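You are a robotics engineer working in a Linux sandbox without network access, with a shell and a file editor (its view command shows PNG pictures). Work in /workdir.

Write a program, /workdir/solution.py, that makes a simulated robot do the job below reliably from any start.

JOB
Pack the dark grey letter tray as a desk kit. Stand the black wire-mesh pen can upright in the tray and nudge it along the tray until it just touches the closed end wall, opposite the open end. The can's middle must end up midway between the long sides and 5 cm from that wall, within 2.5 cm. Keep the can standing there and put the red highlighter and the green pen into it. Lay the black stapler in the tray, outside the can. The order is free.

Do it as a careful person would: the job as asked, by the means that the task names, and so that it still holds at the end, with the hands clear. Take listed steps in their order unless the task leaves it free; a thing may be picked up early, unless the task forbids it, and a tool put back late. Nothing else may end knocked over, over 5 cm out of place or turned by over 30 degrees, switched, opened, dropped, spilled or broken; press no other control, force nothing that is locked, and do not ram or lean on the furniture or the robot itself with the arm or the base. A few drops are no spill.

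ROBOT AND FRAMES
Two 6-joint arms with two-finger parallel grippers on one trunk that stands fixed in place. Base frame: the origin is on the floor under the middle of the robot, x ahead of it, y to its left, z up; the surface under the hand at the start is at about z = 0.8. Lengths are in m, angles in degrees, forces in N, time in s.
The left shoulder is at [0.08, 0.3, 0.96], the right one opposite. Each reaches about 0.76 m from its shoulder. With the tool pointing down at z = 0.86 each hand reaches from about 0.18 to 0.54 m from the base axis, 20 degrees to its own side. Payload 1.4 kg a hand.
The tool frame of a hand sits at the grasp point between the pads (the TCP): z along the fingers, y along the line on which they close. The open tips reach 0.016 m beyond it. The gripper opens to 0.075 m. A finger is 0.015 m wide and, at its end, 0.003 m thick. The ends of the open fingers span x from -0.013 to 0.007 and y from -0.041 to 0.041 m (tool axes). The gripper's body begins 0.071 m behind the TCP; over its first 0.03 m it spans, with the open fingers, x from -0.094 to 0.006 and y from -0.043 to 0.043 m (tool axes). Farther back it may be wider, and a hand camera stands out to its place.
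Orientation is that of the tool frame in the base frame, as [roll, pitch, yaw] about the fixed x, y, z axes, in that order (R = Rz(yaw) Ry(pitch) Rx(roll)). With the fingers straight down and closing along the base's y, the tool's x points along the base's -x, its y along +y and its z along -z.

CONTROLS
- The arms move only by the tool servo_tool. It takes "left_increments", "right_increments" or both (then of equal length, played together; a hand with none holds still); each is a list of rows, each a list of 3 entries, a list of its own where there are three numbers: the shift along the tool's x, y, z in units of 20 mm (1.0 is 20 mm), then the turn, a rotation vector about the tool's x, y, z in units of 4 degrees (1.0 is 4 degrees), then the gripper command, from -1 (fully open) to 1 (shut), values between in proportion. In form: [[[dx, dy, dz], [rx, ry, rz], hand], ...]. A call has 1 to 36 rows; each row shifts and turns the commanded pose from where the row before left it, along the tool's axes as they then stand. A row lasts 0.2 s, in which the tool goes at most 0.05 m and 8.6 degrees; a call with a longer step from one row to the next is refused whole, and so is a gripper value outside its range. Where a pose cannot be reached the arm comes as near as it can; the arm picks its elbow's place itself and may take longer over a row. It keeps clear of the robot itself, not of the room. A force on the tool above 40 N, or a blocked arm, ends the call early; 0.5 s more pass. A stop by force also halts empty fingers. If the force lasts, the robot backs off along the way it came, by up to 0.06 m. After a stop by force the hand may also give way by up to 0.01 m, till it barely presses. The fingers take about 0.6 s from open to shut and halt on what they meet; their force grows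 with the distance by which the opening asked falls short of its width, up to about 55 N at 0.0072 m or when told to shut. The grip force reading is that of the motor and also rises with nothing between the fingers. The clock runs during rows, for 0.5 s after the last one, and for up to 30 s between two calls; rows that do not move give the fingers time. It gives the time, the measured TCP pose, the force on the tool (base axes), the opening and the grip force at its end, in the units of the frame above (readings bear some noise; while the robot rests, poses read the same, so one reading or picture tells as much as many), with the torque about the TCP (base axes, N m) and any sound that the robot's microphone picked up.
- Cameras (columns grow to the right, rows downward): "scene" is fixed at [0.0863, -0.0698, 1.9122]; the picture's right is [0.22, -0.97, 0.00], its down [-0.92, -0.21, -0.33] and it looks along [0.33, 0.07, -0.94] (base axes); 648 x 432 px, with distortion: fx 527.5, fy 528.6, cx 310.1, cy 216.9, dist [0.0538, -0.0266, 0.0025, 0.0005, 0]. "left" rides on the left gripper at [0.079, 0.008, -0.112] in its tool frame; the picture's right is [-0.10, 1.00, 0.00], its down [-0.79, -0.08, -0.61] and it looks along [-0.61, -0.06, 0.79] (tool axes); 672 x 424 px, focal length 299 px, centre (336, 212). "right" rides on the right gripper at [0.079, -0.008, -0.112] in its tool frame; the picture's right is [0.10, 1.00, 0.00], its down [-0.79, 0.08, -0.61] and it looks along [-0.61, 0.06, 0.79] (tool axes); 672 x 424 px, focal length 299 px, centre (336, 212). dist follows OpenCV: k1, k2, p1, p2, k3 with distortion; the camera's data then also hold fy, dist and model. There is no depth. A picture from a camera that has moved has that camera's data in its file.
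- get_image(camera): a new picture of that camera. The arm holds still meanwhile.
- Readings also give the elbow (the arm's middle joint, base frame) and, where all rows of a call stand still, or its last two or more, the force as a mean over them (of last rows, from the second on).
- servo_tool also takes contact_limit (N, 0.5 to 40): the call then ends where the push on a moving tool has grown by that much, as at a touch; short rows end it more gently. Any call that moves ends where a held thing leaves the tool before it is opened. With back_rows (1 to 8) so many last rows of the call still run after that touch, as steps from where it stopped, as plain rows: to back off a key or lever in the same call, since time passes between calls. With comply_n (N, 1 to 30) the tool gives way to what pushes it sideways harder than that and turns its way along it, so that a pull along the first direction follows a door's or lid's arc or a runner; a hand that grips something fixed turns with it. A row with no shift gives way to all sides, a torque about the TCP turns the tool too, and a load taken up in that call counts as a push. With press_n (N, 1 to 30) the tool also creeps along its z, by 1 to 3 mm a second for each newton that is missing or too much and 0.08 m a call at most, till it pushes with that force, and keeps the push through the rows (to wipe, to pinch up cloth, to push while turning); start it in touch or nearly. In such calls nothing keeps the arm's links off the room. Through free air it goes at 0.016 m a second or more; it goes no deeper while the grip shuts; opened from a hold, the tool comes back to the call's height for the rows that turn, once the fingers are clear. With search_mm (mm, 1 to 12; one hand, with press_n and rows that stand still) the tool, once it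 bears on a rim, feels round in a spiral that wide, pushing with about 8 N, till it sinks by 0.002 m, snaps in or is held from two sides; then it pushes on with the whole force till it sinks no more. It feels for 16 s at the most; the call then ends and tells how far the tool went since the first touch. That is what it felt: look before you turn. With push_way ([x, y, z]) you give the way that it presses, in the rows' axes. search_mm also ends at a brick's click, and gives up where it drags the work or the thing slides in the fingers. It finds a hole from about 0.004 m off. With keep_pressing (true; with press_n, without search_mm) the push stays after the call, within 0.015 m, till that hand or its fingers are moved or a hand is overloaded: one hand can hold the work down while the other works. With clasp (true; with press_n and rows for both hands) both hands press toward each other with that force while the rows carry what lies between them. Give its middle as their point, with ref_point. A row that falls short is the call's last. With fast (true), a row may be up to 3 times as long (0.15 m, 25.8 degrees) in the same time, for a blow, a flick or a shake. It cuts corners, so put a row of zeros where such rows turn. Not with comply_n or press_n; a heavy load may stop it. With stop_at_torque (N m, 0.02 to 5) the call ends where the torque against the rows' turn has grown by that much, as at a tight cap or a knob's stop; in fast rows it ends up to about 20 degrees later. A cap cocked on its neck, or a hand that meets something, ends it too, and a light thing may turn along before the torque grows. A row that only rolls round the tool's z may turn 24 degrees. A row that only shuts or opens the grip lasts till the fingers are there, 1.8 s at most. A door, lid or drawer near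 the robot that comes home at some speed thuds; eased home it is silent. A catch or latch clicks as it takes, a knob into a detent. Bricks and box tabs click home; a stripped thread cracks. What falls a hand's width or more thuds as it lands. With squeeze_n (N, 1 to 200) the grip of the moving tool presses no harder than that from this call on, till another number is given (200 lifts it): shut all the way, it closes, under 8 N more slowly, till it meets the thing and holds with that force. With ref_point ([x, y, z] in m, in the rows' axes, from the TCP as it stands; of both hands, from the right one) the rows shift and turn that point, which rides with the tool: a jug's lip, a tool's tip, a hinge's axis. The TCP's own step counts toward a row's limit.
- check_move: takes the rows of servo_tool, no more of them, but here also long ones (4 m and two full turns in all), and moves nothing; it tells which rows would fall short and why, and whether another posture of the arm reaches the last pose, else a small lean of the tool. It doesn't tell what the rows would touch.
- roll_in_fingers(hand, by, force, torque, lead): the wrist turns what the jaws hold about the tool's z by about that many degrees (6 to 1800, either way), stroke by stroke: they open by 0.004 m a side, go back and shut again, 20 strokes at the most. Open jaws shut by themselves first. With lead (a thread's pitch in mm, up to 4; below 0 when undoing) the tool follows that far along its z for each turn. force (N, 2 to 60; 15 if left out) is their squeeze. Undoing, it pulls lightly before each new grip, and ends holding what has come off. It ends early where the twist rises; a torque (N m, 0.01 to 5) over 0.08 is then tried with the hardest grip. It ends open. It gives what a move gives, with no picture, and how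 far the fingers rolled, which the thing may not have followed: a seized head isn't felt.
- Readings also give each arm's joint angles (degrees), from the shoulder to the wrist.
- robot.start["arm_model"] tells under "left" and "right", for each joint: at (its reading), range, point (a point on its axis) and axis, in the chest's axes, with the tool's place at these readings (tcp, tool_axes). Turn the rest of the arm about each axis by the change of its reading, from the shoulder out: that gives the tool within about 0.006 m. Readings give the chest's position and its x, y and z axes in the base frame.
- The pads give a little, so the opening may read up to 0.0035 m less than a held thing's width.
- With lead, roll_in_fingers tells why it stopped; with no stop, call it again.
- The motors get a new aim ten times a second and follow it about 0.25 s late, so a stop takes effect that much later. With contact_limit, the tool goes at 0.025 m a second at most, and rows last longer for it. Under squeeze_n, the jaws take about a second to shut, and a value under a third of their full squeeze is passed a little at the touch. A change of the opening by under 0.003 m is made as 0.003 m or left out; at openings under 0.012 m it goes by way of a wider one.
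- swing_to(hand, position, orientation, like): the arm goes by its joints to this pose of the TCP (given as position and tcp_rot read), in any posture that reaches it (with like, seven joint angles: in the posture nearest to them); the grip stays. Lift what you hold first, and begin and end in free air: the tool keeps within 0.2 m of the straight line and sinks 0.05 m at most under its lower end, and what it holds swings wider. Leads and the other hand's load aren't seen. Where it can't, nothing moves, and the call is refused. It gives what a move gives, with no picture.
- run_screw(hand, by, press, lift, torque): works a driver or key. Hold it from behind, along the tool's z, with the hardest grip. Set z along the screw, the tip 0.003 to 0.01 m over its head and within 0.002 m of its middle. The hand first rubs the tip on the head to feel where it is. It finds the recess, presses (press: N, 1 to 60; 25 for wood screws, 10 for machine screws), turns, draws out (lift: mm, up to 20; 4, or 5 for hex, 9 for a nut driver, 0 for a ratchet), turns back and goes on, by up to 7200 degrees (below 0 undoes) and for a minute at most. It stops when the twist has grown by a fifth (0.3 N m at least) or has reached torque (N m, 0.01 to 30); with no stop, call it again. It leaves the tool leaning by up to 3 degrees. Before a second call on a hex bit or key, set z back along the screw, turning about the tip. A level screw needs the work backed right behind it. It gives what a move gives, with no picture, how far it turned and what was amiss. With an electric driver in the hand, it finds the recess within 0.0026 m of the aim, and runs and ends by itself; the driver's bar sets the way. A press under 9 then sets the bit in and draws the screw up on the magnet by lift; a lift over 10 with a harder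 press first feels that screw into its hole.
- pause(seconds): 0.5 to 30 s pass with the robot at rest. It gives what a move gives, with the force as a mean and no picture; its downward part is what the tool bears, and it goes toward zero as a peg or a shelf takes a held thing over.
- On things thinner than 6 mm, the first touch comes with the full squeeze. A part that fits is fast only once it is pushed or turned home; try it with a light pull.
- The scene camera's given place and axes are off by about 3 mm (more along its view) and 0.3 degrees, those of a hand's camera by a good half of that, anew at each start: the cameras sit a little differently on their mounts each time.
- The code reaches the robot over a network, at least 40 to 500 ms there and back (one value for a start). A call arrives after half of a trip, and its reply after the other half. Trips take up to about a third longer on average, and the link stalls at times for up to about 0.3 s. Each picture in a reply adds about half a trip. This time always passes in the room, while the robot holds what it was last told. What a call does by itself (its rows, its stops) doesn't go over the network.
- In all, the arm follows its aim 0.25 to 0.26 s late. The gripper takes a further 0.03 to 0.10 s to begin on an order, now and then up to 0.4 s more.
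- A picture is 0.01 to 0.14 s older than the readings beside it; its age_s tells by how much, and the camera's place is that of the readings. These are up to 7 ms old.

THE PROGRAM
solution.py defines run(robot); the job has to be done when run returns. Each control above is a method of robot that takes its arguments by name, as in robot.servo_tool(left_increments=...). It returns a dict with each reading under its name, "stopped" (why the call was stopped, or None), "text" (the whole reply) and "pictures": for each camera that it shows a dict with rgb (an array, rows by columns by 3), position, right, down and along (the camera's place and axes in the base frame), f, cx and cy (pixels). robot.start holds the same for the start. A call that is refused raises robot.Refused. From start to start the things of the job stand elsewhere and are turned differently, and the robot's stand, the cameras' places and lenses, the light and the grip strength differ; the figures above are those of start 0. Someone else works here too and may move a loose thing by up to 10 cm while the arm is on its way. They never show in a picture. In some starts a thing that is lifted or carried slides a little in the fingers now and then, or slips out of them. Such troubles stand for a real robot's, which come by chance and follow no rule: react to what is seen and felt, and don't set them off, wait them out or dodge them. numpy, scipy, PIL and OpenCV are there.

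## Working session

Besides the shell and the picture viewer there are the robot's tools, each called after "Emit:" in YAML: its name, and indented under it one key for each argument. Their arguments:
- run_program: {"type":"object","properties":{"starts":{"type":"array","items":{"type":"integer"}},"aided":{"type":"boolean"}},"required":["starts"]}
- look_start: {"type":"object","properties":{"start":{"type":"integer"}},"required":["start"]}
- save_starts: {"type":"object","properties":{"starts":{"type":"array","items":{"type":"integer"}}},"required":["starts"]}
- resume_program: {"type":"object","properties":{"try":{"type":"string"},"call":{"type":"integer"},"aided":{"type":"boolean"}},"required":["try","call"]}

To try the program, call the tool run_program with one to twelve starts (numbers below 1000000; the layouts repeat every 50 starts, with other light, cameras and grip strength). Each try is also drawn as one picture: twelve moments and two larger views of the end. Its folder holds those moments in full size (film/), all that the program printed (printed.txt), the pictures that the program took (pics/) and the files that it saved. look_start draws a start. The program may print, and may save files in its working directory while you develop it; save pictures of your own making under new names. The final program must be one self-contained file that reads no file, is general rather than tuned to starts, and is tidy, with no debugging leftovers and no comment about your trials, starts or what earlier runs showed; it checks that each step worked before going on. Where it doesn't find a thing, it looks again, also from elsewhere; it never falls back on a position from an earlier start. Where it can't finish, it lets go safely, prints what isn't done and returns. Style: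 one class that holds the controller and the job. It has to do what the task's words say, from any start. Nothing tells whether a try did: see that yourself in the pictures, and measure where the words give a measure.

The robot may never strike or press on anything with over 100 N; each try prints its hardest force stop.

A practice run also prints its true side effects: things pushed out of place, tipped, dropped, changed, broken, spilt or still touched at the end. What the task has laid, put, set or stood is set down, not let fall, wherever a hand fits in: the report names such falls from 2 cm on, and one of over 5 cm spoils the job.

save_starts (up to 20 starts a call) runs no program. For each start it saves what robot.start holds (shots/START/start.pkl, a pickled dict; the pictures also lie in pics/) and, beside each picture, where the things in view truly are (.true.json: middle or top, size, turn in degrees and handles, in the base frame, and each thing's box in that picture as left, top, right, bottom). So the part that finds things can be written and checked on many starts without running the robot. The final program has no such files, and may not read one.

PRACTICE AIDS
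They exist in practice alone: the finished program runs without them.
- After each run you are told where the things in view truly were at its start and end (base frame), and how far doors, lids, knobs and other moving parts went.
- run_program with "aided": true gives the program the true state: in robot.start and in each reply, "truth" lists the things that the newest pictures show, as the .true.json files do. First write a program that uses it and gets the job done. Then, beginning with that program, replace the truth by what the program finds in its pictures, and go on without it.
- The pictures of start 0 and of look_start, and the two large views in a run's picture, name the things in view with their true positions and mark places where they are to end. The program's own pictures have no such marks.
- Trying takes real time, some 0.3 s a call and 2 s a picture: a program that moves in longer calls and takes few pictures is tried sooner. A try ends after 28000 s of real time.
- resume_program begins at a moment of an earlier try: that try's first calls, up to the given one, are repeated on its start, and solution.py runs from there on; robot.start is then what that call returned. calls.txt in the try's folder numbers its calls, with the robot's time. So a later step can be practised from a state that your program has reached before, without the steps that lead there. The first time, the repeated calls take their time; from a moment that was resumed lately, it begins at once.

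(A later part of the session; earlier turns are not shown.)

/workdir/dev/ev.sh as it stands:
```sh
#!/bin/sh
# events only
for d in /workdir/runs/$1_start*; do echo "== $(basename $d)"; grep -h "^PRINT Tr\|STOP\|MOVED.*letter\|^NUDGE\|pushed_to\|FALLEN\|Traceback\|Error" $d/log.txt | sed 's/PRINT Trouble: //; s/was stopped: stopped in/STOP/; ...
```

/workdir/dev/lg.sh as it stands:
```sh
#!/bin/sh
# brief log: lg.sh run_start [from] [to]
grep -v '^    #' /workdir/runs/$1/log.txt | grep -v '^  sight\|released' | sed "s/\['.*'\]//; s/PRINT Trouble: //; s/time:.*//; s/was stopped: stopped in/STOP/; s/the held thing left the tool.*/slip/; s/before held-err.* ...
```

Emit:
run_program:
  starts: [52,54,5,56,57,60,63,14,18,19,21,22]
  aided: true

```text
start 52: the program ran to its end; ended at 789 s after 319 calls; force stops 0; side effects: none; picture: runs/018_start52/film.png
truly, at the start (base frame, m): pen pot middle [0.679, -0.093, 0.849], turned 102.0 degrees; letter tray top [0.744, 0.197, 0.804], turned 63.0 degrees; highlighter middle [0.475, -0.19, 0.808], turned 120.0 degrees; pen middle [0.425, 0.004, 0.805], turned 132.0 degrees; stapler middle [0.441, 0.319, 0.816], turned 131.0 degrees; stapler arm middle [0.44, 0.32, 0.841], turned to -0.0 degrees (shut 0.0, open 9.0); folded cleaning cloth middle [0.498, -0.378, 0.803], its own corners [[0.416, -0.301, 0.801], [0.416, -0.308, 0.803], [0.42, -0.308, 0.804], [0.427, -0.304, 0.805]], 27% lying open; sponge middle [0.67, -0.4, 0.816]; top letter tray middle [0.744, 0.197, 0.835], turned 63.0 degrees; keyboard middle [0.519, 0.66, 0.813], turned -88.0 degrees; tube rocker power switch middle [0.731, -0.555, 0.821], turned to -12.0 degrees (shut -12.0, open 12.0); blood counter tube drawer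 middle [0.708, 0.61, 0.902], slid to 0.0 (shut 0.0, open 0.11); tip cabinet top drawer middle [0.603, -0.578, 0.613], slid to 0.0 (shut 0.0, open 0.4)
truly, at the end (base frame, m): pen pot middle [0.632, 0.251, 0.853], turned 156.0 degrees; letter tray top [0.744, 0.197, 0.804], turned 63.0 degrees; highlighter middle [0.655, 0.252, 0.869], turned -170.0 degrees; pen middle [0.62, 0.24, 0.872], turned -128.0 degrees; stapler middle [0.762, 0.162, 0.82], turned -3.0 degrees; folded cleaning cloth middle [0.498, -0.378, 0.803], its own corners [[0.416, -0.301, 0.801], [0.416, -0.308, 0.803], [0.42, -0.308, 0.804], [0.427, -0.304, 0.805]], 27% lying open; keyboard middle [0.519, 0.66, 0.813], turned -88.0 degrees
truly, parts that move: stapler arm turns from 0 (shut) to 9 (open) degrees: -0 at the start, -0 to -0 on the way, -0 at the end; tube rocker power switch turns from -12 (shut) to 12 (open) degrees: -12 at the start, -12 to -12 on the way, -12 at the end; blood counter tube drawer slides from 0 (shut) to 110 (open) mm: 0 at the start, 0 to 0 on the way, 0 at the end; tip cabinet top drawer slides from 0 (shut) to 400 (open) mm: 0 at the start, 0 to 0 on the way, 0 at the end; blood counter clean key slides from 0 (shut) to 2 (open) mm: -0 at the start, -0 to -0 on the way, -0 at the end; blood counter control key slides from 0 (shut) to 2 (open) mm: -0 at the start, -0 to -0 on the way, -0 at the end; blood counter count key slides from 0 (shut) to 2 (open) mm: -0 at the start, -0 to -0 on the way, -0 at the end; blood counter lyse feed arm turns from 0 (shut) to 90 (open) degrees: -0 at the start, -0 to -0 on the way, -0 at the end
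The desk kit is packed.

start 54: the program ran to its end; ended at 590 s after 245 calls; force stops 0; side effects: none; picture: runs/018_start54/film.png
truly, at the start (base frame, m): pen pot middle [0.66, -0.238, 0.849], turned 161.0 degrees; letter tray top [0.757, 0.094, 0.804], turned 52.0 degrees; highlighter middle [0.434, -0.188, 0.808], turned 166.0 degrees; pen middle [0.416, 0.11, 0.805], turned 75.0 degrees; stapler middle [0.438, 0.259, 0.816], turned -158.0 degrees; stapler arm middle [0.437, 0.258, 0.841], turned to -0.0 degrees (shut 0.0, open 9.0); folded cleaning cloth middle [0.498, -0.428, 0.803], its own corners [[0.416, -0.351, 0.801], [0.416, -0.358, 0.803], [0.42, -0.358, 0.804], [0.427, -0.354, 0.805]], 27% lying open; sponge middle [0.67, -0.45, 0.816]; keyboard middle [0.514, 0.61, 0.813], turned -88.0 degrees; blood counter control key middle [0.688, 0.485, 1.025], slid to -0.0 (shut 0.0, open 0.002); blood counter clean key middle [0.688, 0.485, 1.06], slid to -0.0 (shut 0.0, open 0.002); blood counter tube drawer middle [0.708, 0.56, 0.902], slid to 0.0 (shut 0.0, open 0.11); top letter tray middle [0.757, 0.094, 0.835], turned 52.0 degrees; blood counter count key middle [0.688, 0.55, 1.06], slid to -0.0 (shut 0.0, open 0.002)
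truly, at the end (base frame, m): pen pot middle [0.659, 0.171, 0.853], turned -130.0 degrees; letter tray top [0.757, 0.095, 0.804], turned 52.0 degrees; highlighter middle [0.672, 0.166, 0.869], turned -13.0 degrees; pen middle [0.635, 0.165, 0.877], turned 6.0 degrees; stapler middle [0.735, 0.056, 0.82], turned 161.0 degrees; folded cleaning cloth middle [0.498, -0.428, 0.803], its own corners [[0.416, -0.351, 0.801], [0.416, -0.358, 0.803], [0.42, -0.358, 0.804], [0.427, -0.354, 0.805]], 27% lying open; keyboard middle [0.514, 0.61, 0.813], turned -88.0 degrees
truly, parts that move: stapler arm turns from 0 (shut) to 9 (open) degrees: -0 at the start, -0 to -0 on the way, -0 at the end; blood counter control key slides from 0 (shut) to 2 (open) mm: -0 at the start, -0 to -0 on the way, -0 at the end; blood counter clean key slides from 0 (shut) to 2 (open) mm: -0 at the start, -0 to -0 on the way, -0 at the end; blood counter tube drawer slides from 0 (shut) to 110 (open) mm: 0 at the start, 0 to 0 on the way, 0 at the end; blood counter count key slides from 0 (shut) to 2 (open) mm: -0 at the start, -0 to -0 on the way, -0 at the end; blood counter lyse feed arm turns from 0 (shut) to 90 (open) degrees: -0 at the start, -0 to -0 on the way, -0 at the end; blood counter diluent feed arm turns from 0 (shut) to 90 (open) degrees: -0 at the start, -0 to -0 on the way, -0 at the end; tube rocker cradle turns from -22 (shut) to 22 (open) degrees: 0 at the start, 0 to 0 on the way, 0 at the end
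The desk kit is packed.

start 5: the program ran to its end; ended at 634 s after 278 calls; force stops 0; side effects: none; picture: runs/018_start5/film.png
truly, at the start (base frame, m): pen pot middle [0.702, -0.19, 0.849], turned -21.0 degrees; letter tray top [0.685, 0.108, 0.804], turned 131.0 degrees; highlighter middle [0.458, -0.166, 0.808], turned -165.0 degrees; pen middle [0.429, 0.179, 0.805], turned -86.0 degrees; stapler middle [0.396, 0.341, 0.816], turned -106.0 degrees; stapler arm middle [0.396, 0.34, 0.841], turned to -0.0 degrees (shut 0.0, open 9.0); folded cleaning cloth middle [0.448, -0.378, 0.803], its own corners [[0.366, -0.301, 0.801], [0.366, -0.308, 0.803], [0.37, -0.308, 0.804], [0.377, -0.304, 0.805]], 27% lying open; sponge middle [0.62, -0.4, 0.816]; top letter tray middle [0.685, 0.108, 0.835], turned 131.0 degrees; blood counter control key middle [0.638, 0.535, 1.025], slid to -0.0 (shut 0.0, open 0.002); keyboard middle [0.463, 0.66, 0.813], turned -88.0 degrees; blood counter clean key middle [0.638, 0.535, 1.06], slid to -0.0 (shut 0.0, open 0.002); tube rocker power switch middle [0.681, -0.555, 0.821], turned to -12.0 degrees (shut -12.0, open 12.0); blood counter tube drawer middle [0.658, 0.61, 0.902], slid to 0.0 (shut 0.0, open 0.11); tube rocker middle [0.77, -0.45, 0.852], turned -90.0 degrees; tube rocker cradle middle [0.78, -0.45, 0.894], turned to 0.0 degrees (shut -22.0, open 22.0)
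truly, at the end (base frame, m): pen pot middle [0.598, 0.025, 0.853], turned 9.0 degrees; letter tray top [0.693, 0.105, 0.804], turned 130.0 degrees; highlighter middle [0.618, 0.013, 0.869], turned -18.0 degrees; pen middle [0.576, 0.02, 0.875], turned 9.0 degrees; stapler middle [0.687, 0.111, 0.82], turned 155.0 degrees; folded cleaning cloth middle [0.448, -0.378, 0.803], its own corners [[0.366, -0.301, 0.801], [0.366, -0.308, 0.803], [0.37, -0.308, 0.804], [0.377, -0.304, 0.805]], 27% lying open; keyboard middle [0.463, 0.66, 0.813], turned -88.0 degrees; blood counter control key middle [0.638, 0.535, 1.025], slid to -0.0 (shut 0.0, open 0.002); blood counter clean key middle [0.638, 0.535, 1.06], slid to -0.0 (shut 0.0, open 0.002)
truly, parts that move: stapler arm turns from 0 (shut) to 9 (open) degrees: -0 at the start, -0 to -0 on the way, -0 at the end; blood counter control key slides from 0 (shut) to 2 (open) mm: -0 at the start, -0 to -0 on the way, -0 at the end; blood counter clean key slides from 0 (shut) to 2 (open) mm: -0 at the start, -0 to -0 on the way, -0 at the end; tube rocker power switch turns from -12 (shut) to 12 (open) degrees: -12 at the start, -12 to -12 on the way, -12 at the end; blood counter tube drawer slides from 0 (shut) to 110 (open) mm: 0 at the start, 0 to 0 on the way, 0 at the end; tube rocker cradle turns from -22 (shut) to 22 (open) degrees: 0 at the start, 0 to 0 on the way, 0 at the end; blood counter lyse feed arm turns from 0 (shut) to 90 (open) degrees: -0 at the start, -0 to -0 on the way, -0 at the end; blood counter diluent feed arm turns from 0 (shut) to 90 (open) degrees: -0 at the start, -0 to -0 on the way, -0 at the end
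The desk kit is packed.

start 56: the program ran to its end; ended at 244 s after 81 calls; force stops 0; side effects: none; picture: runs/018_start56/film.png
truly, at the start (base frame, m): pen pot middle [0.789, -0.258, 0.849], turned 173.0 degrees; letter tray top [0.759, 0.06, 0.804], turned 52.0 degrees; highlighter middle [0.494, -0.221, 0.808], turned -180.0 degrees; pen middle [0.498, -0.069, 0.805], turned -68.0 degrees; stapler middle [0.443, 0.065, 0.816], turned -1.0 degrees; folded cleaning cloth middle [0.498, -0.428, 0.803], its own corners [[0.416, -0.351, 0.801], [0.416, -0.358, 0.803], [0.42, -0.358, 0.804], [0.427, -0.354, 0.805]], 27% lying open; stapler arm middle [0.444, 0.065, 0.841], turned to -0.0 degrees (shut 0.0, open 9.0); keyboard middle [0.555, 0.51, 0.813], turned -88.0 degrees; sponge middle [0.67, -0.45, 0.816]; blood counter tube drawer middle [0.708, 0.56, 0.902], slid to 0.0 (shut 0.0, open 0.11); top letter tray middle [0.759, 0.06, 0.835], turned 52.0 degrees
truly, at the end (base frame, m): pen pot middle [0.811, -0.274, 0.849], turned 60.0 degrees; letter tray top [0.76, 0.06, 0.804], turned 52.0 degrees; highlighter middle [0.494, -0.221, 0.808], turned -180.0 degrees; pen middle [0.498, -0.069, 0.805], turned -68.0 degrees; stapler middle [0.689, 0.089, 0.82], turned -19.0 degrees; folded cleaning cloth middle [0.498, -0.428, 0.803], its own corners [[0.416, -0.351, 0.801], [0.416, -0.358, 0.803], [0.42, -0.358, 0.804], [0.427, -0.354, 0.805]], 27% lying open; keyboard middle [0.555, 0.51, 0.813], turned -88.0 degrees
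truly, parts that move: stapler arm turns from 0 (shut) to 9 (open) degrees: -0 at the start, -0 to -0 on the way, -0 at the end; blood counter tube drawer slides from 0 (shut) to 110 (open) mm: 0 at the start, 0 to 0 on the way, 0 at the end; blood counter clean key slides from 0 (shut) to 2 (open) mm: -0 at the start, -0 to -0 on the way, -0 at the end; blood counter control key slides from 0 (shut) to 2 (open) mm: -0 at the start, -0 to -0 on the way, -0 at the end; blood counter lyse feed arm turns from 0 (shut) to 90 (open) degrees: -0 at the start, -0 to -0 on the way, -0 at the end; blood counter count key slides from 0 (shut) to 2 (open) mm: -0 at the start, -0 to -0 on the way, -0 at the end; blood counter diluent feed arm turns from 0 (shut) to 90 (open) degrees: -0 at the start, -0 to -0 on the way, -0 at the end; tube rocker cradle turns from -22 (shut) to 22 (open) degrees: 0 at the start, 0 to 0 on the way, 0 at the end
Not done: can, nudge, highlighter, pen

start 57: the program ran to its end; ended at 475 s after 200 calls; force stops 0; side effects: none; picture: runs/018_start57/film.png
truly, at the start (base frame, m): pen pot middle [0.584, -0.156, 0.849], turned -152.0 degrees; letter tray top [0.67, 0.186, 0.804], turned -170.0 degrees; highlighter middle [0.41, -0.021, 0.808], turned -106.0 degrees; pen middle [0.464, 0.2, 0.805], turned -95.0 degrees; stapler middle [0.362, 0.32, 0.816], turned 84.0 degrees; stapler arm middle [0.362, 0.321, 0.841], turned to -0.0 degrees (shut 0.0, open 9.0); folded cleaning cloth middle [0.448, -0.378, 0.803], its own corners [[0.366, -0.301, 0.801], [0.366, -0.308, 0.803], [0.37, -0.308, 0.804], [0.377, -0.304, 0.805]], 27% lying open; sponge middle [0.62, -0.4, 0.816]; top letter tray middle [0.67, 0.186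, 0.835], turned -170.0 degrees; blood counter control key middle [0.638, 0.535, 1.025], slid to -0.0 (shut 0.0, open 0.002); blood counter clean key middle [0.638, 0.535, 1.06], slid to -0.0 (shut 0.0, open 0.002); tube rocker power switch middle [0.681, -0.555, 0.821], turned to -12.0 degrees (shut -12.0, open 12.0); blood counter tube drawer middle [0.658, 0.61, 0.902], slid to 0.0 (shut 0.0, open 0.11); tube rocker middle [0.77, -0.45, 0.852], turned -90.0 degrees; tube rocker cradle middle [0.78, -0.45, 0.894], turned to 0.0 degrees (shut -22.0, open 22.0)
truly, at the end (base frame, m): pen pot middle [0.694, 0.062, 0.853], turned -160.0 degrees; letter tray top [0.672, 0.185, 0.804], turned -170.0 degrees; highlighter middle [0.703, 0.072, 0.869], turned 104.0 degrees; pen middle [0.67, 0.055, 0.877], turned -168.0 degrees; stapler middle [0.646, 0.288, 0.82], turned 10.0 degrees; folded cleaning cloth middle [0.448, -0.378, 0.803], its own corners [[0.366, -0.301, 0.801], [0.366, -0.308, 0.803], [0.37, -0.308, 0.804], [0.377, -0.304, 0.805]], 27% lying open; blood counter control key middle [0.638, 0.535, 1.025], slid to -0.0 (shut 0.0, open 0.002); blood counter clean key middle [0.638, 0.535, 1.06], slid to -0.0 (shut 0.0, open 0.002)
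truly, parts that move: stapler arm turns from 0 (shut) to 9 (open) degrees: -0 at the start, -0 to -0 on the way, -0 at the end; blood counter control key slides from 0 (shut) to 2 (open) mm: -0 at the start, -0 to -0 on the way, -0 at the end; blood counter clean key slides from 0 (shut) to 2 (open) mm: -0 at the start, -0 to -0 on the way, -0 at the end; tube rocker power switch turns from -12 (shut) to 12 (open) degrees: -12 at the start, -12 to -12 on the way, -12 at the end; blood counter tube drawer slides from 0 (shut) to 110 (open) mm: 0 at the start, 0 to 0 on the way, 0 at the end; tube rocker cradle turns from -22 (shut) to 22 (open) degrees: 0 at the start, 0 to 0 on the way, 0 at the end; blood counter lyse feed arm turns from 0 (shut) to 90 (open) degrees: -0 at the start, -0 to -0 on the way, -0 at the end; blood counter count key slides from 0 (shut) to 2 (open) mm: -0 at the start, -0 to -0 on the way, -0 at the end
The desk kit is packed.

start 60: the program ran to its end; ended at 492 s after 188 calls; force stops 0; side effects: none; picture: runs/018_start60/film.png
truly, at the start (base frame, m): pen pot middle [0.573, -0.273, 0.849], turned -28.0 degrees; letter tray top [0.581, 0.053, 0.804], turned 1.0 degrees; highlighter middle [0.407, -0.236, 0.808], turned 84.0 degrees; pen middle [0.301, -0.096, 0.805], turned -81.0 degrees; stapler middle [0.275, 0.136, 0.816], turned -123.0 degrees; folded cleaning cloth middle [0.348, -0.478, 0.803], its own corners [[0.266, -0.401, 0.801], [0.266, -0.408, 0.803], [0.27, -0.408, 0.804], [0.277, -0.404, 0.805]], 27% lying open; stapler arm middle [0.274, 0.135, 0.841], turned to -0.0 degrees (shut 0.0, open 9.0); blood counter control key middle [0.538, 0.435, 1.025], slid to -0.0 (shut 0.0,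 open 0.002); sponge middle [0.52, -0.5, 0.816]; blood counter clean key middle [0.538, 0.435, 1.06], slid to -0.0 (shut 0.0, open 0.002); blood counter tube drawer middle [0.558, 0.51, 0.902], slid to 0.0 (shut 0.0, open 0.11); keyboard middle [0.358, 0.56, 0.813], turned -88.0 degrees; blood counter count key middle [0.538, 0.5, 1.06], slid to -0.0 (shut 0.0, open 0.002); top letter tray middle [0.581, 0.053, 0.835], turned 1.0 degrees; counter's lyse bottle middle [0.735, 0.335, 0.884], turned -90.0 degrees; blood counter lyse feed arm middle [0.751, 0.335, 0.958], turned to -0.0 degrees (shut 0.0, open 90.0)
truly, at the end (base frame, m): pen pot middle [0.582, 0.178, 0.853], turned 28.0 degrees; highlighter middle [0.576, 0.181, 0.863], turned 39.0 degrees; pen middle [0.574, 0.16, 0.874], turned 38.0 degrees; stapler middle [0.549, 0.056, 0.82], turned -54.0 degrees; folded cleaning cloth middle [0.348, -0.478, 0.803], its own corners [[0.266, -0.401, 0.801], [0.266, -0.408, 0.803], [0.27, -0.408, 0.804], [0.277, -0.404, 0.805]], 27% lying open; keyboard middle [0.358, 0.56, 0.813], turned -88.0 degrees; blood counter count key middle [0.538, 0.5, 1.06], slid to -0.0 (shut 0.0, open 0.002); blood counter control key middle [0.538, 0.435, 1.025], slid to -0.0 (shut 0.0, open 0.002); blood counter clean key middle [0.538, 0.435, 1.06], slid to -0.0 (shut 0.0, open 0.002); blood counter tube drawer middle [0.558, 0.51, 0.902], slid to 0.0 (shut 0.0, open 0.11); sponge middle [0.52, -0.5, 0.816]
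truly, parts that move: stapler arm turns from 0 (shut) to 9 (open) degrees: -0 at the start, -0 to -0 on the way, -0 at the end; blood counter control key slides from 0 (shut) to 2 (open) mm: -0 at the start, -0 to -0 on the way, -0 at the end; blood counter clean key slides from 0 (shut) to 2 (open) mm: -0 at the start, -0 to -0 on the way, -0 at the end; blood counter tube drawer slides from 0 (shut) to 110 (open) mm: 0 at the start, 0 to 0 on the way, 0 at the end; blood counter count key slides from 0 (shut) to 2 (open) mm: -0 at the start, -0 to -0 on the way, -0 at the end; blood counter lyse feed arm turns from 0 (shut) to 90 (open) degrees: -0 at the start, -0 to -0 on the way, -0 at the end; tube rocker cradle turns from -22 (shut) to 22 (open) degrees: 0 at the start, 0 to 0 on the way, 0 at the end; tube rocker power switch turns from -12 (shut) to 12 (open) degrees: -12 at the start, -12 to -12 on the way, -12 at the end
The desk kit is packed.

start 63: the program ran to its end; ended at 638 s after 263 calls; force stops 0; side effects: none; picture: runs/018_start63/film.png
truly, at the start (base frame, m): pen pot middle [0.569, -0.103, 0.849], turned -164.0 degrees; letter tray top [0.711, 0.128, 0.804], turned 82.0 degrees; highlighter middle [0.33, -0.178, 0.808], turned -25.0 degrees; pen middle [0.356, 0.039, 0.805], turned -152.0 degrees; stapler middle [0.349, 0.198, 0.816], turned 168.0 degrees; stapler arm middle [0.348, 0.198, 0.841], turned to -0.0 degrees (shut 0.0, open 9.0); folded cleaning cloth middle [0.398, -0.428, 0.803], its own corners [[0.316, -0.351, 0.801], [0.316, -0.358, 0.803], [0.32, -0.358, 0.804], [0.327, -0.354, 0.805]], 27% lying open; sponge middle [0.57, -0.45, 0.816]; blood counter tube drawer middle [0.608, 0.56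, 0.902], slid to 0.0 (shut 0.0, open 0.11); top letter tray middle [0.711, 0.128, 0.835], turned 82.0 degrees; keyboard middle [0.455, 0.641, 0.813], turned -88.0 degrees; tube rocker middle [0.72, -0.5, 0.852], turned -90.0 degrees; tube rocker cradle middle [0.73, -0.5, 0.894], turned to 0.0 degrees (shut -22.0, open 22.0); tube rocker power switch middle [0.631, -0.605, 0.821], turned to -12.0 degrees (shut -12.0, open 12.0); counter's lyse bottle middle [0.785, 0.385, 0.884], turned -90.0 degrees; blood counter lyse feed arm middle [0.801, 0.385, 0.958], turned to -0.0 degrees (shut 0.0, open 90.0)
truly, at the end (base frame, m): pen pot middle [0.58, 0.148, 0.853], turned -112.0 degrees; letter tray top [0.703, 0.129, 0.804], turned 82.0 degrees; highlighter middle [0.593, 0.164, 0.869], turned 47.0 degrees; pen middle [0.557, 0.156, 0.877], turned -14.0 degrees; stapler middle [0.751, 0.157, 0.82], turned 157.0 degrees; folded cleaning cloth middle [0.398, -0.428, 0.803], its own corners [[0.316, -0.351, 0.801], [0.316, -0.358, 0.803], [0.32, -0.358, 0.804], [0.327, -0.354, 0.805]], 27% lying open; keyboard middle [0.455, 0.641, 0.813], turned -88.0 degrees; sponge middle [0.57, -0.45, 0.816]
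truly, parts that move: stapler arm turns from 0 (shut) to 9 (open) degrees: -0 at the start, -0 to -0 on the way, -0 at the end; blood counter tube drawer slides from 0 (shut) to 110 (open) mm: 0 at the start, 0 to 0 on the way, 0 at the end; tube rocker cradle turns from -22 (shut) to 22 (open) degrees: 0 at the start, 0 to 0 on the way, 0 at the end; tube rocker power switch turns from -12 (shut) to 12 (open) degrees: -12 at the start, -12 to -12 on the way, -12 at the end; blood counter lyse feed arm turns from 0 (shut) to 90 (open) degrees: -0 at the start, -0 to -0 on the way, -0 at the end; blood counter control key slides from 0 (shut) to 2 (open) mm: -0 at the start, -0 to -0 on the way, -0 at the end; blood counter clean key slides from 0 (shut) to 2 (open) mm: -0 at the start, -0 to -0 on the way, -0 at the end; blood counter count key slides from 0 (shut) to 2 (open) mm: -0 at the start, -0 to -0 on the way, -0 at the end
The desk kit is packed.

start 14: the program ran to its end; ended at 422 s after 179 calls; force stops 0; side effects: none; picture: runs/018_start14/film.png
truly, at the start (base frame, m): pen pot middle [0.502, -0.129, 0.849], turned -34.0 degrees; letter tray top [0.626, 0.247, 0.804], turned -2.0 degrees; highlighter middle [0.432, 0.028, 0.808], turned -118.0 degrees; pen middle [0.358, 0.1, 0.805], turned 104.0 degrees; stapler middle [0.403, 0.333, 0.816], turned -48.0 degrees; stapler arm middle [0.404, 0.332, 0.841], turned to -0.0 degrees (shut 0.0, open 9.0); folded cleaning cloth middle [0.448, -0.328, 0.803], its own corners [[0.366, -0.251, 0.801], [0.366, -0.258, 0.803], [0.37, -0.258, 0.804], [0.377, -0.254, 0.805]], 27% lying open; sponge middle [0.62, -0.35, 0.816]; top letter tray middle [0.626, 0.247, 0.835],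 turned -2.0 degrees; tube rocker power switch middle [0.681, -0.505, 0.821], turned to -12.0 degrees (shut -12.0, open 12.0); tip cabinet top drawer middle [0.553, -0.528, 0.613], slid to 0.0 (shut 0.0, open 0.4); tube rocker middle [0.77, -0.4, 0.852], turned -90.0 degrees; tube rocker cradle middle [0.78, -0.4, 0.894], turned to 0.0 degrees (shut -22.0, open 22.0); blood counter control key middle [0.638, 0.585, 1.025], slid to -0.0 (shut 0.0, open 0.002); blood counter clean key middle [0.638, 0.585, 1.06], slid to -0.0 (shut 0.0, open 0.002); keyboard middle [0.46, 0.71, 0.813], turned -88.0 degrees
truly, at the end (base frame, m): pen pot middle [0.64, 0.371, 0.853], turned 19.0 degrees; highlighter middle [0.656, 0.383, 0.869], turned 77.0 degrees; pen middle [0.652, 0.356, 0.874], turned 158.0 degrees; stapler middle [0.613, 0.246, 0.82], turned -33.0 degrees; keyboard middle [0.46, 0.71, 0.813], turned -88.0 degrees; folded cleaning cloth middle [0.448, -0.328, 0.803], its own corners [[0.366, -0.251, 0.801], [0.366, -0.258, 0.803], [0.37, -0.258, 0.804], [0.377, -0.254, 0.805]], 27% lying open; blood counter control key middle [0.638, 0.585, 1.025], slid to -0.0 (shut 0.0, open 0.002); blood counter clean key middle [0.638, 0.585, 1.06], slid to -0.0 (shut 0.0, open 0.002); blood counter count key middle [0.638, 0.65, 1.06], slid to -0.0 (shut 0.0, open 0.002)
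truly, parts that move: stapler arm turns from 0 (shut) to 9 (open) degrees: -0 at the start, -0 to -0 on the way, -0 at the end; tube rocker power switch turns from -12 (shut) to 12 (open) degrees: -12 at the start, -12 to -12 on the way, -12 at the end; tip cabinet top drawer slides from 0 (shut) to 400 (open) mm: 0 at the start, 0 to 0 on the way, 0 at the end; tube rocker cradle turns from -22 (shut) to 22 (open) degrees: 0 at the start, 0 to 0 on the way, 0 at the end; blood counter control key slides from 0 (shut) to 2 (open) mm: -0 at the start, -0 to -0 on the way, -0 at the end; blood counter clean key slides from 0 (shut) to 2 (open) mm: -0 at the start, -0 to -0 on the way, -0 at the end; blood counter count key slides from 0 (shut) to 2 (open) mm: -0 at the start, -0 to -0 on the way, -0 at the end; blood counter lyse feed arm turns from 0 (shut) to 90 (open) degrees: -0 at the start, -0 to -0 on the way, -0 at the end
The desk kit is packed.

start 18: the program ran to its end; ended at 636 s after 271 calls; force stops 0; side effects: none; picture: runs/018_start18/film.png
truly, at the start (base frame, m): pen pot middle [0.727, -0.173, 0.849], turned 56.0 degrees; letter tray top [0.64, 0.105, 0.804], turned -85.0 degrees; highlighter middle [0.481, -0.239, 0.808], turned -66.0 degrees; pen middle [0.422, -0.013, 0.805], turned -77.0 degrees; stapler middle [0.396, 0.21, 0.816], turned 90.0 degrees; stapler arm middle [0.396, 0.211, 0.841], turned to -0.0 degrees (shut 0.0, open 9.0); folded cleaning cloth middle [0.498, -0.428, 0.803], its own corners [[0.416, -0.351, 0.801], [0.416, -0.358, 0.803], [0.42, -0.358, 0.804], [0.427, -0.354, 0.805]], 27% lying open; sponge middle [0.67, -0.45, 0.816]; top letter tray middle [0.64, 0.105, 0.835], turned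 -85.0 degrees; keyboard middle [0.481, 0.61, 0.813], turned -88.0 degrees; blood counter tube drawer middle [0.708, 0.56, 0.902], slid to 0.0 (shut 0.0, open 0.11)
truly, at the end (base frame, m): pen pot middle [0.764, 0.114, 0.853], turned 72.0 degrees; letter tray top [0.64, 0.105, 0.804], turned -85.0 degrees; highlighter middle [0.785, 0.109, 0.869], turned -3.0 degrees; pen middle [0.775, 0.096, 0.873], turned -23.0 degrees; stapler middle [0.592, 0.105, 0.82], turned 112.0 degrees; folded cleaning cloth middle [0.498, -0.428, 0.803], its own corners [[0.416, -0.351, 0.801], [0.416, -0.358, 0.803], [0.42, -0.358, 0.804], [0.427, -0.354, 0.805]], 27% lying open; keyboard middle [0.481, 0.61, 0.813], turned -88.0 degrees
truly, parts that move: stapler arm turns from 0 (shut) to 9 (open) degrees: -0 at the start, -0 to -0 on the way, -0 at the end; blood counter tube drawer slides from 0 (shut) to 110 (open) mm: 0 at the start, 0 to 0 on the way, 0 at the end; blood counter control key slides from 0 (shut) to 2 (open) mm: -0 at the start, -0 to -0 on the way, -0 at the end; blood counter clean key slides from 0 (shut) to 2 (open) mm: -0 at the start, -0 to -0 on the way, -0 at the end; blood counter lyse feed arm turns from 0 (shut) to 90 (open) degrees: -0 at the start, -0 to -0 on the way, -0 at the end; blood counter count key slides from 0 (shut) to 2 (open) mm: -0 at the start, -0 to -0 on the way, -0 at the end; tube rocker cradle turns from -22 (shut) to 22 (open) degrees: 0 at the start, 0 to 0 on the way, 0 at the end; tube rocker power switch turns from -12 (shut) to 12 (open) degrees: -12 at the start, -12 to -12 on the way, -12 at the end
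The desk kit is packed.

start 19: the program ran to its end; ended at 773 s after 273 calls; force stops 0; side effects: pen was dropped, not set down; picture: runs/018_start19/film.png
truly, at the start (base frame, m): pen pot middle [0.656, -0.209, 0.849], turned -140.0 degrees; letter tray top [0.528, 0.078, 0.804], turned -2.0 degrees; highlighter middle [0.516, -0.19, 0.808], turned -68.0 degrees; pen middle [0.296, 0.026, 0.805], turned -34.0 degrees; stapler middle [0.294, 0.164, 0.816], turned -64.0 degrees; stapler arm middle [0.295, 0.163, 0.841], turned to -0.0 degrees (shut 0.0, open 9.0); blood counter control key middle [0.538, 0.335, 1.025], slid to -0.0 (shut 0.0, open 0.002); blood counter tube drawer middle [0.558, 0.41, 0.902], slid to 0.0 (shut 0.0, open 0.11); folded cleaning cloth middle [0.348, -0.578, 0.803], its own corners [[0.266, -0.501, 0.801], [0.266, -0.508, 0.803], [0.27, -0.508, 0.804], [0.277, -0.504, 0.805]], 27% lying open; blood counter clean key middle [0.538, 0.335, 1.06], slid to -0.0 (shut 0.0, open 0.002); blood counter count key middle [0.538, 0.4, 1.06], slid to -0.0 (shut 0.0, open 0.002); top letter tray middle [0.528, 0.078, 0.835], turned -2.0 degrees; keyboard middle [0.405, 0.602, 0.813], turned -88.0 degrees; sponge middle [0.52, -0.6, 0.816]; deep cabinet top drawer middle [0.431, 0.315, 0.502], slid to 0.0 (shut 0.0, open 0.4); counter's lyse bottle middle [0.735, 0.235, 0.884], turned -90.0 degrees
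truly, at the end (base frame, m): pen pot middle [0.529, 0.204, 0.853], turned -91.0 degrees; highlighter middle [0.545, 0.215, 0.869], turned 104.0 degrees; pen middle [0.489, 0.163, 0.81], turned -19.0 degrees; stapler middle [0.503, 0.078, 0.82], turned -55.0 degrees; folded cleaning cloth middle [0.348, -0.578, 0.803], its own corners [[0.266, -0.501, 0.801], [0.266, -0.508, 0.803], [0.27, -0.508, 0.804], [0.277, -0.504, 0.805]], 27% lying open; keyboard middle [0.405, 0.602, 0.813], turned -88.0 degrees; blood counter count key middle [0.538, 0.4, 1.06], slid to -0.0 (shut 0.0, open 0.002); sponge middle [0.52, -0.6, 0.816]; blood counter control key middle [0.538, 0.335, 1.025], slid to -0.0 (shut 0.0, open 0.002); blood counter clean key middle [0.538, 0.335, 1.06], slid to -0.0 (shut 0.0, open 0.002); blood counter tube drawer middle [0.558, 0.41, 0.902], slid to 0.0 (shut 0.0, open 0.11); blood counter power switch middle [0.536, 0.71, 0.921], turned to 12.0 degrees (shut -12.0, open 12.0)
truly, parts that move: stapler arm turns from 0 (shut) to 9 (open) degrees: -0 at the start, -0 to -0 on the way, -0 at the end; blood counter control key slides from 0 (shut) to 2 (open) mm: -0 at the start, -0 to -0 on the way, -0 at the end; blood counter tube drawer slides from 0 (shut) to 110 (open) mm: 0 at the start, 0 to 0 on the way, 0 at the end; blood counter clean key slides from 0 (shut) to 2 (open) mm: -0 at the start, -0 to -0 on the way, -0 at the end; blood counter count key slides from 0 (shut) to 2 (open) mm: -0 at the start, -0 to -0 on the way, -0 at the end; deep cabinet top drawer slides from 0 (shut) to 400 (open) mm: 0 at the start, 0 to 0 on the way, 0 at the end; blood counter power switch turns from -12 (shut) to 12 (open) degrees: 12 at the start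, 12 to 12 on the way, 12 at the end; blood counter lyse feed arm turns from 0 (shut) to 90 (open) degrees: -0 at the start, -0 to -0 on the way, -0 at the end
Not done: pen

start 21: the program ran to its end; ended at 458 s after 184 calls; force stops 0; side effects: none; picture: runs/018_start21/film.png
truly, at the start (base frame, m): pen pot middle [0.606, -0.206, 0.849], turned 52.0 degrees; letter tray top [0.695, 0.083, 0.804], turned 36.0 degrees; highlighter middle [0.383, -0.162, 0.808], turned -156.0 degrees; pen middle [0.394, 0.038, 0.805], turned -63.0 degrees; stapler middle [0.375, 0.205, 0.816], turned -101.0 degrees; stapler arm middle [0.375, 0.204, 0.841], turned to -0.0 degrees (shut 0.0, open 9.0); folded cleaning cloth middle [0.448, -0.378, 0.803], its own corners [[0.366, -0.301, 0.801], [0.366, -0.308, 0.803], [0.37, -0.308, 0.804], [0.377, -0.304, 0.805]], 27% lying open; sponge middle [0.62, -0.4, 0.816]; keyboard middle [0.505, 0.582, 0.813], turned -88.0 degrees; blood counter control key middle [0.638, 0.535, 1.025], slid to -0.0 (shut 0.0, open 0.002); top letter tray middle [0.695, 0.083, 0.835], turned 36.0 degrees; blood counter clean key middle [0.638, 0.535, 1.06], slid to -0.0 (shut 0.0, open 0.002); tube rocker power switch middle [0.681, -0.555, 0.821], turned to -12.0 degrees (shut -12.0, open 12.0); blood counter tube drawer middle [0.658, 0.61, 0.902], slid to 0.0 (shut 0.0, open 0.11); tube rocker middle [0.77, -0.45, 0.852], turned -90.0 degrees; tube rocker cradle middle [0.78, -0.45, 0.894], turned to 0.0 degrees (shut -22.0, open 22.0)
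truly, at the end (base frame, m): pen pot middle [0.623, 0.185, 0.853], turned 103.0 degrees; letter tray top [0.695, 0.083, 0.804], turned 36.0 degrees; highlighter middle [0.646, 0.178, 0.869], turned -16.0 degrees; pen middle [0.599, 0.179, 0.876], turned -160.0 degrees; stapler middle [0.689, 0.051, 0.82], turned -28.0 degrees; folded cleaning cloth middle [0.448, -0.378, 0.803], its own corners [[0.366, -0.301, 0.801], [0.366, -0.308, 0.803], [0.37, -0.308, 0.804], [0.377, -0.304, 0.805]], 27% lying open; keyboard middle [0.505, 0.582, 0.813], turned -88.0 degrees; blood counter control key middle [0.638, 0.535, 1.025], slid to -0.0 (shut 0.0, open 0.002); blood counter clean key middle [0.638, 0.535, 1.06], slid to -0.0 (shut 0.0, open 0.002); blood counter count key middle [0.638, 0.6, 1.06], slid to -0.0 (shut 0.0, open 0.002)
truly, parts that move: stapler arm turns from 0 (shut) to 9 (open) degrees: -0 at the start, -0 to -0 on the way, -0 at the end; blood counter control key slides from 0 (shut) to 2 (open) mm: -0 at the start, -0 to -0 on the way, -0 at the end; blood counter clean key slides from 0 (shut) to 2 (open) mm: -0 at the start, -0 to -0 on the way, -0 at the end; tube rocker power switch turns from -12 (shut) to 12 (open) degrees: -12 at the start, -12 to -12 on the way, -12 at the end; blood counter tube drawer slides from 0 (shut) to 110 (open) mm: 0 at the start, 0 to 0 on the way, 0 at the end; tube rocker cradle turns from -22 (shut) to 22 (open) degrees: 0 at the start, 0 to 0 on the way, 0 at the end; blood counter count key slides from 0 (shut) to 2 (open) mm: -0 at the start, -0 to -0 on the way, -0 at the end; tip cabinet top drawer slides from 0 (shut) to 400 (open) mm: 0 at the start, 0 to 0 on the way, 0 at the end
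The desk kit is packed.

start 22: the program ran to its end; ended at 656 s after 257 calls; force stops 0; side effects: none; picture: runs/018_start22/film.png
truly, at the start (base frame, m): pen pot middle [0.705, -0.07, 0.849], turned -54.0 degrees; letter tray top [0.686, 0.178, 0.804], turned -177.0 degrees; highlighter middle [0.475, -0.101, 0.808], turned 36.0 degrees; pen middle [0.376, 0.057, 0.805], turned 88.0 degrees; stapler middle [0.408, 0.264, 0.816], turned -90.0 degrees; stapler arm middle [0.408, 0.263, 0.841], turned to -0.0 degrees (shut 0.0, open 9.0); folded cleaning cloth middle [0.448, -0.328, 0.803], its own corners [[0.366, -0.251, 0.801], [0.366, -0.258, 0.803], [0.37, -0.258, 0.804], [0.377, -0.254, 0.805]], 27% lying open; sponge middle [0.62, -0.35, 0.816]; top letter tray middle [0.686, 0.178, 0.835], turned -177.0 degrees; tube rocker power switch middle [0.681, -0.505, 0.821], turned to -12.0 degrees (shut -12.0, open 12.0); tip cabinet top drawer middle [0.553, -0.528, 0.613], slid to 0.0 (shut 0.0, open 0.4); tube rocker middle [0.77, -0.4, 0.852], turned -90.0 degrees; tube rocker cradle middle [0.78, -0.4, 0.894], turned to 0.0 degrees (shut -22.0, open 22.0); blood counter control key middle [0.638, 0.585, 1.025], slid to -0.0 (shut 0.0, open 0.002); blood counter clean key middle [0.638, 0.585, 1.06], slid to -0.0 (shut 0.0, open 0.002); blood counter tube drawer middle [0.658, 0.66, 0.902], slid to 0.0 (shut 0.0, open 0.11)
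truly, at the end (base frame, m): pen pot middle [0.695, 0.054, 0.853], turned 6.0 degrees; letter tray top [0.687, 0.178, 0.804], turned -177.0 degrees; highlighter middle [0.708, 0.058, 0.869], turned 48.0 degrees; pen middle [0.672, 0.061, 0.876], turned 146.0 degrees; stapler middle [0.669, 0.26, 0.82], turned 0.0 degrees; folded cleaning cloth middle [0.448, -0.328, 0.803], its own corners [[0.366, -0.251, 0.801], [0.366, -0.258, 0.803], [0.37, -0.258, 0.804], [0.377, -0.254, 0.805]], 27% lying open; blood counter control key middle [0.638, 0.585, 1.025], slid to -0.0 (shut 0.0, open 0.002); blood counter clean key middle [0.638, 0.585, 1.06], slid to -0.0 (shut 0.0, open 0.002); keyboard middle [0.505, 0.746, 0.813], turned -88.0 degrees
truly, parts that move: stapler arm turns from 0 (shut) to 9 (open) degrees: -0 at the start, -0 to -0 on the way, -0 at the end; tube rocker power switch turns from -12 (shut) to 12 (open) degrees: -12 at the start, -12 to -12 on the way, -12 at the end; tip cabinet top drawer slides from 0 (shut) to 400 (open) mm: 0 at the start, 0 to 0 on the way, 0 at the end; tube rocker cradle turns from -22 (shut) to 22 (open) degrees: 0 at the start, 0 to 0 on the way, 0 at the end; blood counter control key slides from 0 (shut) to 2 (open) mm: -0 at the start, -0 to -0 on the way, -0 at the end; blood counter clean key slides from 0 (shut) to 2 (open) mm: -0 at the start, -0 to -0 on the way, -0 at the end; blood counter tube drawer slides from 0 (shut) to 110 (open) mm: 0 at the start, 0 to 0 on the way, 0 at the end; blood counter count key slides from 0 (shut) to 2 (open) mm: -0 at the start, -0 to -0 on the way, -0 at the end
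The desk kit is packed.
```

```bash
cd /workdir && dev/ev.sh 018 | cut -c1-900; dev/lg.sh 018_start56 1 22 | cut -c1-150; echo; dev/lg.sh 018_start19 | sed -n '/PLAN pen/,$p' | cut -c1-170 | head -60
```

```text
== 018_start14
 tray #48 [2 0 0] ;NUDGE from [57 -14 4] l 0.6 w58 a0; pushed_to -3.6;
   end [124 -9 4] true [124 -8 4]
== 018_start18
the fingers met something on the way to the can;NUDGE from [59 8 4] l 1.0 w37 a0; pushed_to 0.7;
   end [130 -4 4] true [124 -2 4]
== 018_start19
NUDGE from [54 -8 4] l 0.5 w59 a0; tray #72 [0 3 0] ; pushed_to -3.8; STOP #127 withdraw<pick ;the right arm STOP row 7 (right hand): slip; STOP #224 travel<approach<put ;the right arm STOP row 14 (right hand): slip;found no way to move the pen;found no way to move the pen;found no way to move the pen;found no way to move the pen;found no way to move the pen;found no way to move the pen;found no way to move the pen;
   end [124 2 4] true [124 4 4]
== 018_start21
NUDGE from [65 31 4] l 1.0 w59 a0; pushed_to -2.9;
   end [124 -2 4] true [125 -2 4]
== 018_start22
NUDGE from [59 6 4] l 0.8 w46 a0; pushed_to -0.1;
   end [125 4 4] true [124 1 4]
== 018_start5
NUDGE from [63 -31 4] l 0.7 w59 a0; pushed_to -1.9; STOP #100 withdraw<pick ;the left arm STOP row 7 (left hand): slip; STOP #122 withdraw<pick ;the left arm STOP row 6 (left hand): slip; STOP #144 withdraw<pick ;the left arm STOP row 6 (left hand): slip; STOP #166 withdraw<pick ;the left arm STOP row 7 (left hand): slip; tray #199 [7 -2 0] ;
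   end [123 2 4] true [124 0 4]
== 018_start52
NUDGE from [71 34 4] l 1.3 w58 a-0; pushed_to -4.7;the pen is no longer where it was;
   end [124 2 4] true [124 3 4]
== 018_start54
NUDGE from [62 34 4] l 2.9 w56 a-6; pushed_to -7.6;
   end [123 -2 4] true [124 0 4]
== 018_start56
 STOP #36 withdraw<pick ;the right arm STOP row 7 (right hand): slip;found no way to move the can;found no way to move the can;found no way to move the can;found no way to move the can;found no way to move the can;found no way to move the can;found no way to move the can;
   end [-243 230 -0] true [-246 232 0]
== 018_start57
NUDGE from [51 3 4] l 1.0 w60 a0; pushed_to 0.3; tray #105 [2 0 0] ;the left hand does not see the highlighter where it was;
   end [126 3 4] true [125 0 4]
== 018_start60
NUDGE from [53 -3 4] l 0.5 w60 a0; pushed_to -3.2;
   end [124 -6 4] true [124 -3 4]
== 018_start63
NUDGE from [50 1 4] l 1.8 w60 a1;the left hand does not see the can where it was;NUDGE from [44 1 4] l 2.1 w55 a0; pushed_to -16.3; tray #117 [-8 1 0] ;
   end [123 -2 4] true [124 -2 4]
SURVEY #5 tra 0.69/1.0[-5 3]-0 | can 0.43/1.0[-6 5] | sta 0.76/1.0[-4 5]-0 | hig 0.66/1.0[-7 6]+0 | pen 0.70/1.0[-4 7]+0 [] can in tray [-218 230 0] t
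SURVEY #21 tra 0.68/1.0[-5 3]-0 | can 0.42/1.0[-6 5] | sta 0.76/1.0[-4 5]-0 | hig 0.66/1.0[-7 6]+0 | pen 0.71/1.0[-4 7]+0 [] can in tray [-218 230 -0]
PLAN can right 3.3 stand None
  landed 2
  MOVED #35 pen pot [789 -258 849] by [3 -8 2] yaw 173.0 174.0 tilt 2
  STOP #36 withdraw<pick 
the right arm STOP row 7 (right hand): slip
SURVEY #39 tra 0.69/1.0[-5 3]-0 | can 0.47/1.0[-6 5] | sta 0.76/1.0[-4 5]-0 | hig 0.66/1.0[-7 6]+0 | pen 0.71/1.0[-4 8]+0 [] can in tray [-245 230 -0]
found no way to move the can
SURVEY #40 tra 0.68/1.0[-5 3]-0 | can 0.47/1.0[-6 5] | sta 0.77/1.0[-4 5]-0 | hig 0.66/1.0[-7 6]+0 | pen 0.70/1.0[-4 7]+0 [] can in tray [-246 229 -0]
found no way to move the can
SURVEY #41 tra 0.68/1.0[-5 3]-0 | can 0.47/1.0[-5 5] | sta 0.76/1.0[-4 5]-0 | hig 0.66/1.0[-7 6]+0 | pen 0.71/1.0[-4 8]+0 [] can in tray [-245 230 0] 
found no way to move the can
SURVEY #42 tra 0.68/1.0[-5 3]-0 | can 0.48/1.0[-5 5] | sta 0.76/1.0[-4 5]-0 | hig 0.66/1.0[-7 6]+0 | pen 0.70/1.0[-4 8]+0 [] can in tray [-245 230 -0]
found no way to move the can
SURVEY #43 tra 0.68/1.0[-5 3]-0 | can 0.48/1.0[-6 5] | sta 0.77/1.0[-4 5]-0 | hig 0.65/1.0[-7 6]+0 | pen 0.70/1.0[-4 8]+0 [] can in tray [-246 229 -0]
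found no way to move the can
SURVEY #44 tra 0.68/1.0[-5 3]-0 | can 0.47/1.0[-6 5] | sta 0.76/1.0[-4 5]-0 | hig 0.66/1.0[-7 6]+0 | pen 0.71/1.0[-4 8]+0 [] can in tray [-246 229 -0]
found no way to move the can
SURVEY #45 tra 0.69/1.0[-5 3]-0 | can 0.47/1.0[-5 5] | sta 0.76/1.0[-4 5]-0 | hig 0.66/1.0[-7 6]+0 | pen 0.70/1.0[-4 8]+0 [] can in tray [-246 229 -0]
found no way to move the can
SURVEY #46 tra 0.68/1.0[-5 3]-0 | can 0.47/1.0[-6 5] | sta 0.76/1.0[-4 5]-0 | hig 0.66/1.0[-7 6]+0 | pen 0.70/1.0[-4 8]+0 [] can in tray [-245 230 0] 

PLAN pen right 2.4 stand None
  landed 0
  MOVED #219 pen [296 26 805] by [2 3 0] yaw -34.0 -33.0 tilt 1
  load #220 pen 0.75/0.8 change [0 0 0] [ 0.  0. -0.]   [-2 -1 1] slope 0/2
  STOP #224 travel<approach<put 
the right arm STOP row 14 (right hand): slip
SURVEY #232 tra 0.76/1.0[2 1]+0 | can^ 0.58/0.9[3 -0] | sta^ 0.70/1.0[3 -4]+0 | hig - | hig^ in can | pen 0.54/0.6[15 -0]-168  can in tray [125 2 4] true [124 4 4]
found no way to move the pen
SURVEY #237 tra 0.75/1.0[2 1]+0 | can^ 0.50/1.0[3 2] | sta^ 0.72/1.0[1 -2]+0 | hig - | hig^ in can | pen 0.49/0.6[17 1]-166  can in tray [125 2 4] true [124 4 4]
found no way to move the pen
SURVEY #242 tra 0.76/1.0[2 1]+0 | can^ 0.48/1.0[3 2] | sta^ 0.65/1.0[3 -3]-0 | hig - | hig^ in can | pen 0.54/0.5[18 1]-166  can in tray [124 3 4] true [124 4 4]
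found no way to move the pen
SURVEY #247 tra 0.76/1.0[2 1]+0 | can^ 0.48/0.9[4 2] | sta^ 0.65/1.0[2 -2]-0 | hig - | hig^ in can | pen 0.52/0.6[15 1]-165  can in tray [125 2 4] true [124 4 4]
found no way to move the pen
SURVEY #258 tra 0.76/1.0[2 1]+0 | can^ 0.34/1.0[3 4] | sta^ 0.71/0.6[-3 -3]-2 | hig - | hig^ - | hig^ in can | pen 0.41/0.8[15 -1]-169  can in tray [128 2 4] true [124 4 
found no way to move the pen
SURVEY #263 tra 0.76/1.0[2 1]+0 | can^ 0.51/1.0[3 1] | sta^ 0.67/1.0[2 -3]+0 | hig - | hig^ in can | pen 0.55/0.5[18 1]-166  can in tray [125 2 4] true [124 4 4]
found no way to move the pen
SURVEY #268 tra 0.76/1.0[2 1]+0 | can^ 0.58/1.0[4 -0] | sta^ 0.80/1.0[4 -4]+0 | hig - | hig^ in can | pen 0.55/0.5[15 0]-167  can in tray [124 2 4] true [124 4 4]
found no way to move the pen
SURVEY #273 tra 0.75/1.0[2 2]+0 | can^ 0.54/0.9[4 2] | sta^ 0.73/1.0[2 -2]-1 | hig - | hig^ in can | pen 0.52/0.6[18 0]-167  can in tray [124 2 4] true [124 4 4]
PRINT Not done: pen
```

```bash
cd /workdir && python3 - <<'E'
import cv2,glob,numpy as np
a=cv2.imread('runs/018_start19/film.png')[600:,:640];b=cv2.imread('runs/018_start56/film.png')[600:,:640]
p=sorted(glob.glob('runs/018_start19/pics/*_left.png'))[-1];c=cv2.imread(p);c=cv2.resize(c,(640,400))
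p=sorted(glob.glob('runs/018_start19/pics/*_right.png'))[-1];d=cv2.resize(cv2.imread(p),(640,400))
cv2.imwrite('v/m.png',np.vstack([np.hstack([a,b]),np.hstack([c,d])]))
E
sed -n '/#220 t/,/STOP #224/p' runs/018_start19/log.txt | cut -c1-200
```

```text
    #220 t556 r withdraw<pick n7 at [256 59 891] e[0 0 9] a0.3 F[1 -1 -3] w0.0113 held-err [-2 -1 1] slope 0/2 
  load #220 pen 0.75/0.8 change [0 0 0] [ 0.  0. -0.] before held-err [-2 -1 1] slope 0/2 after held-err [-2 -1 1] slope 0/2
    #222 t562 r travel<show<approach<put n22 at [496 196 1070] e[1 1 3] a0.3 F[-7 -8 -3] w0.0113 held-err [7 -10 -8] slope 8/11 
  sight #223 r show<approach<put [ 53  45  43  31   3 -88] off [-0.5  2.  -2.2  3.9 -0.8  0.4] jump [-8 6 8] tra 0.70/0.2[3 1]-0 *can 0.42/0.9[4 2]
  STOP #224 travel<approach<put time: 567.3 | left_position: [0.2081, 0.5129, 1.0382] | left_tcp_rot: [178.3, 25.9, -127.1] | left_contact_force: [0.5, 0.4, 0.4] | left_torque: [-0.04, 0.0, 0.0] | lef
```

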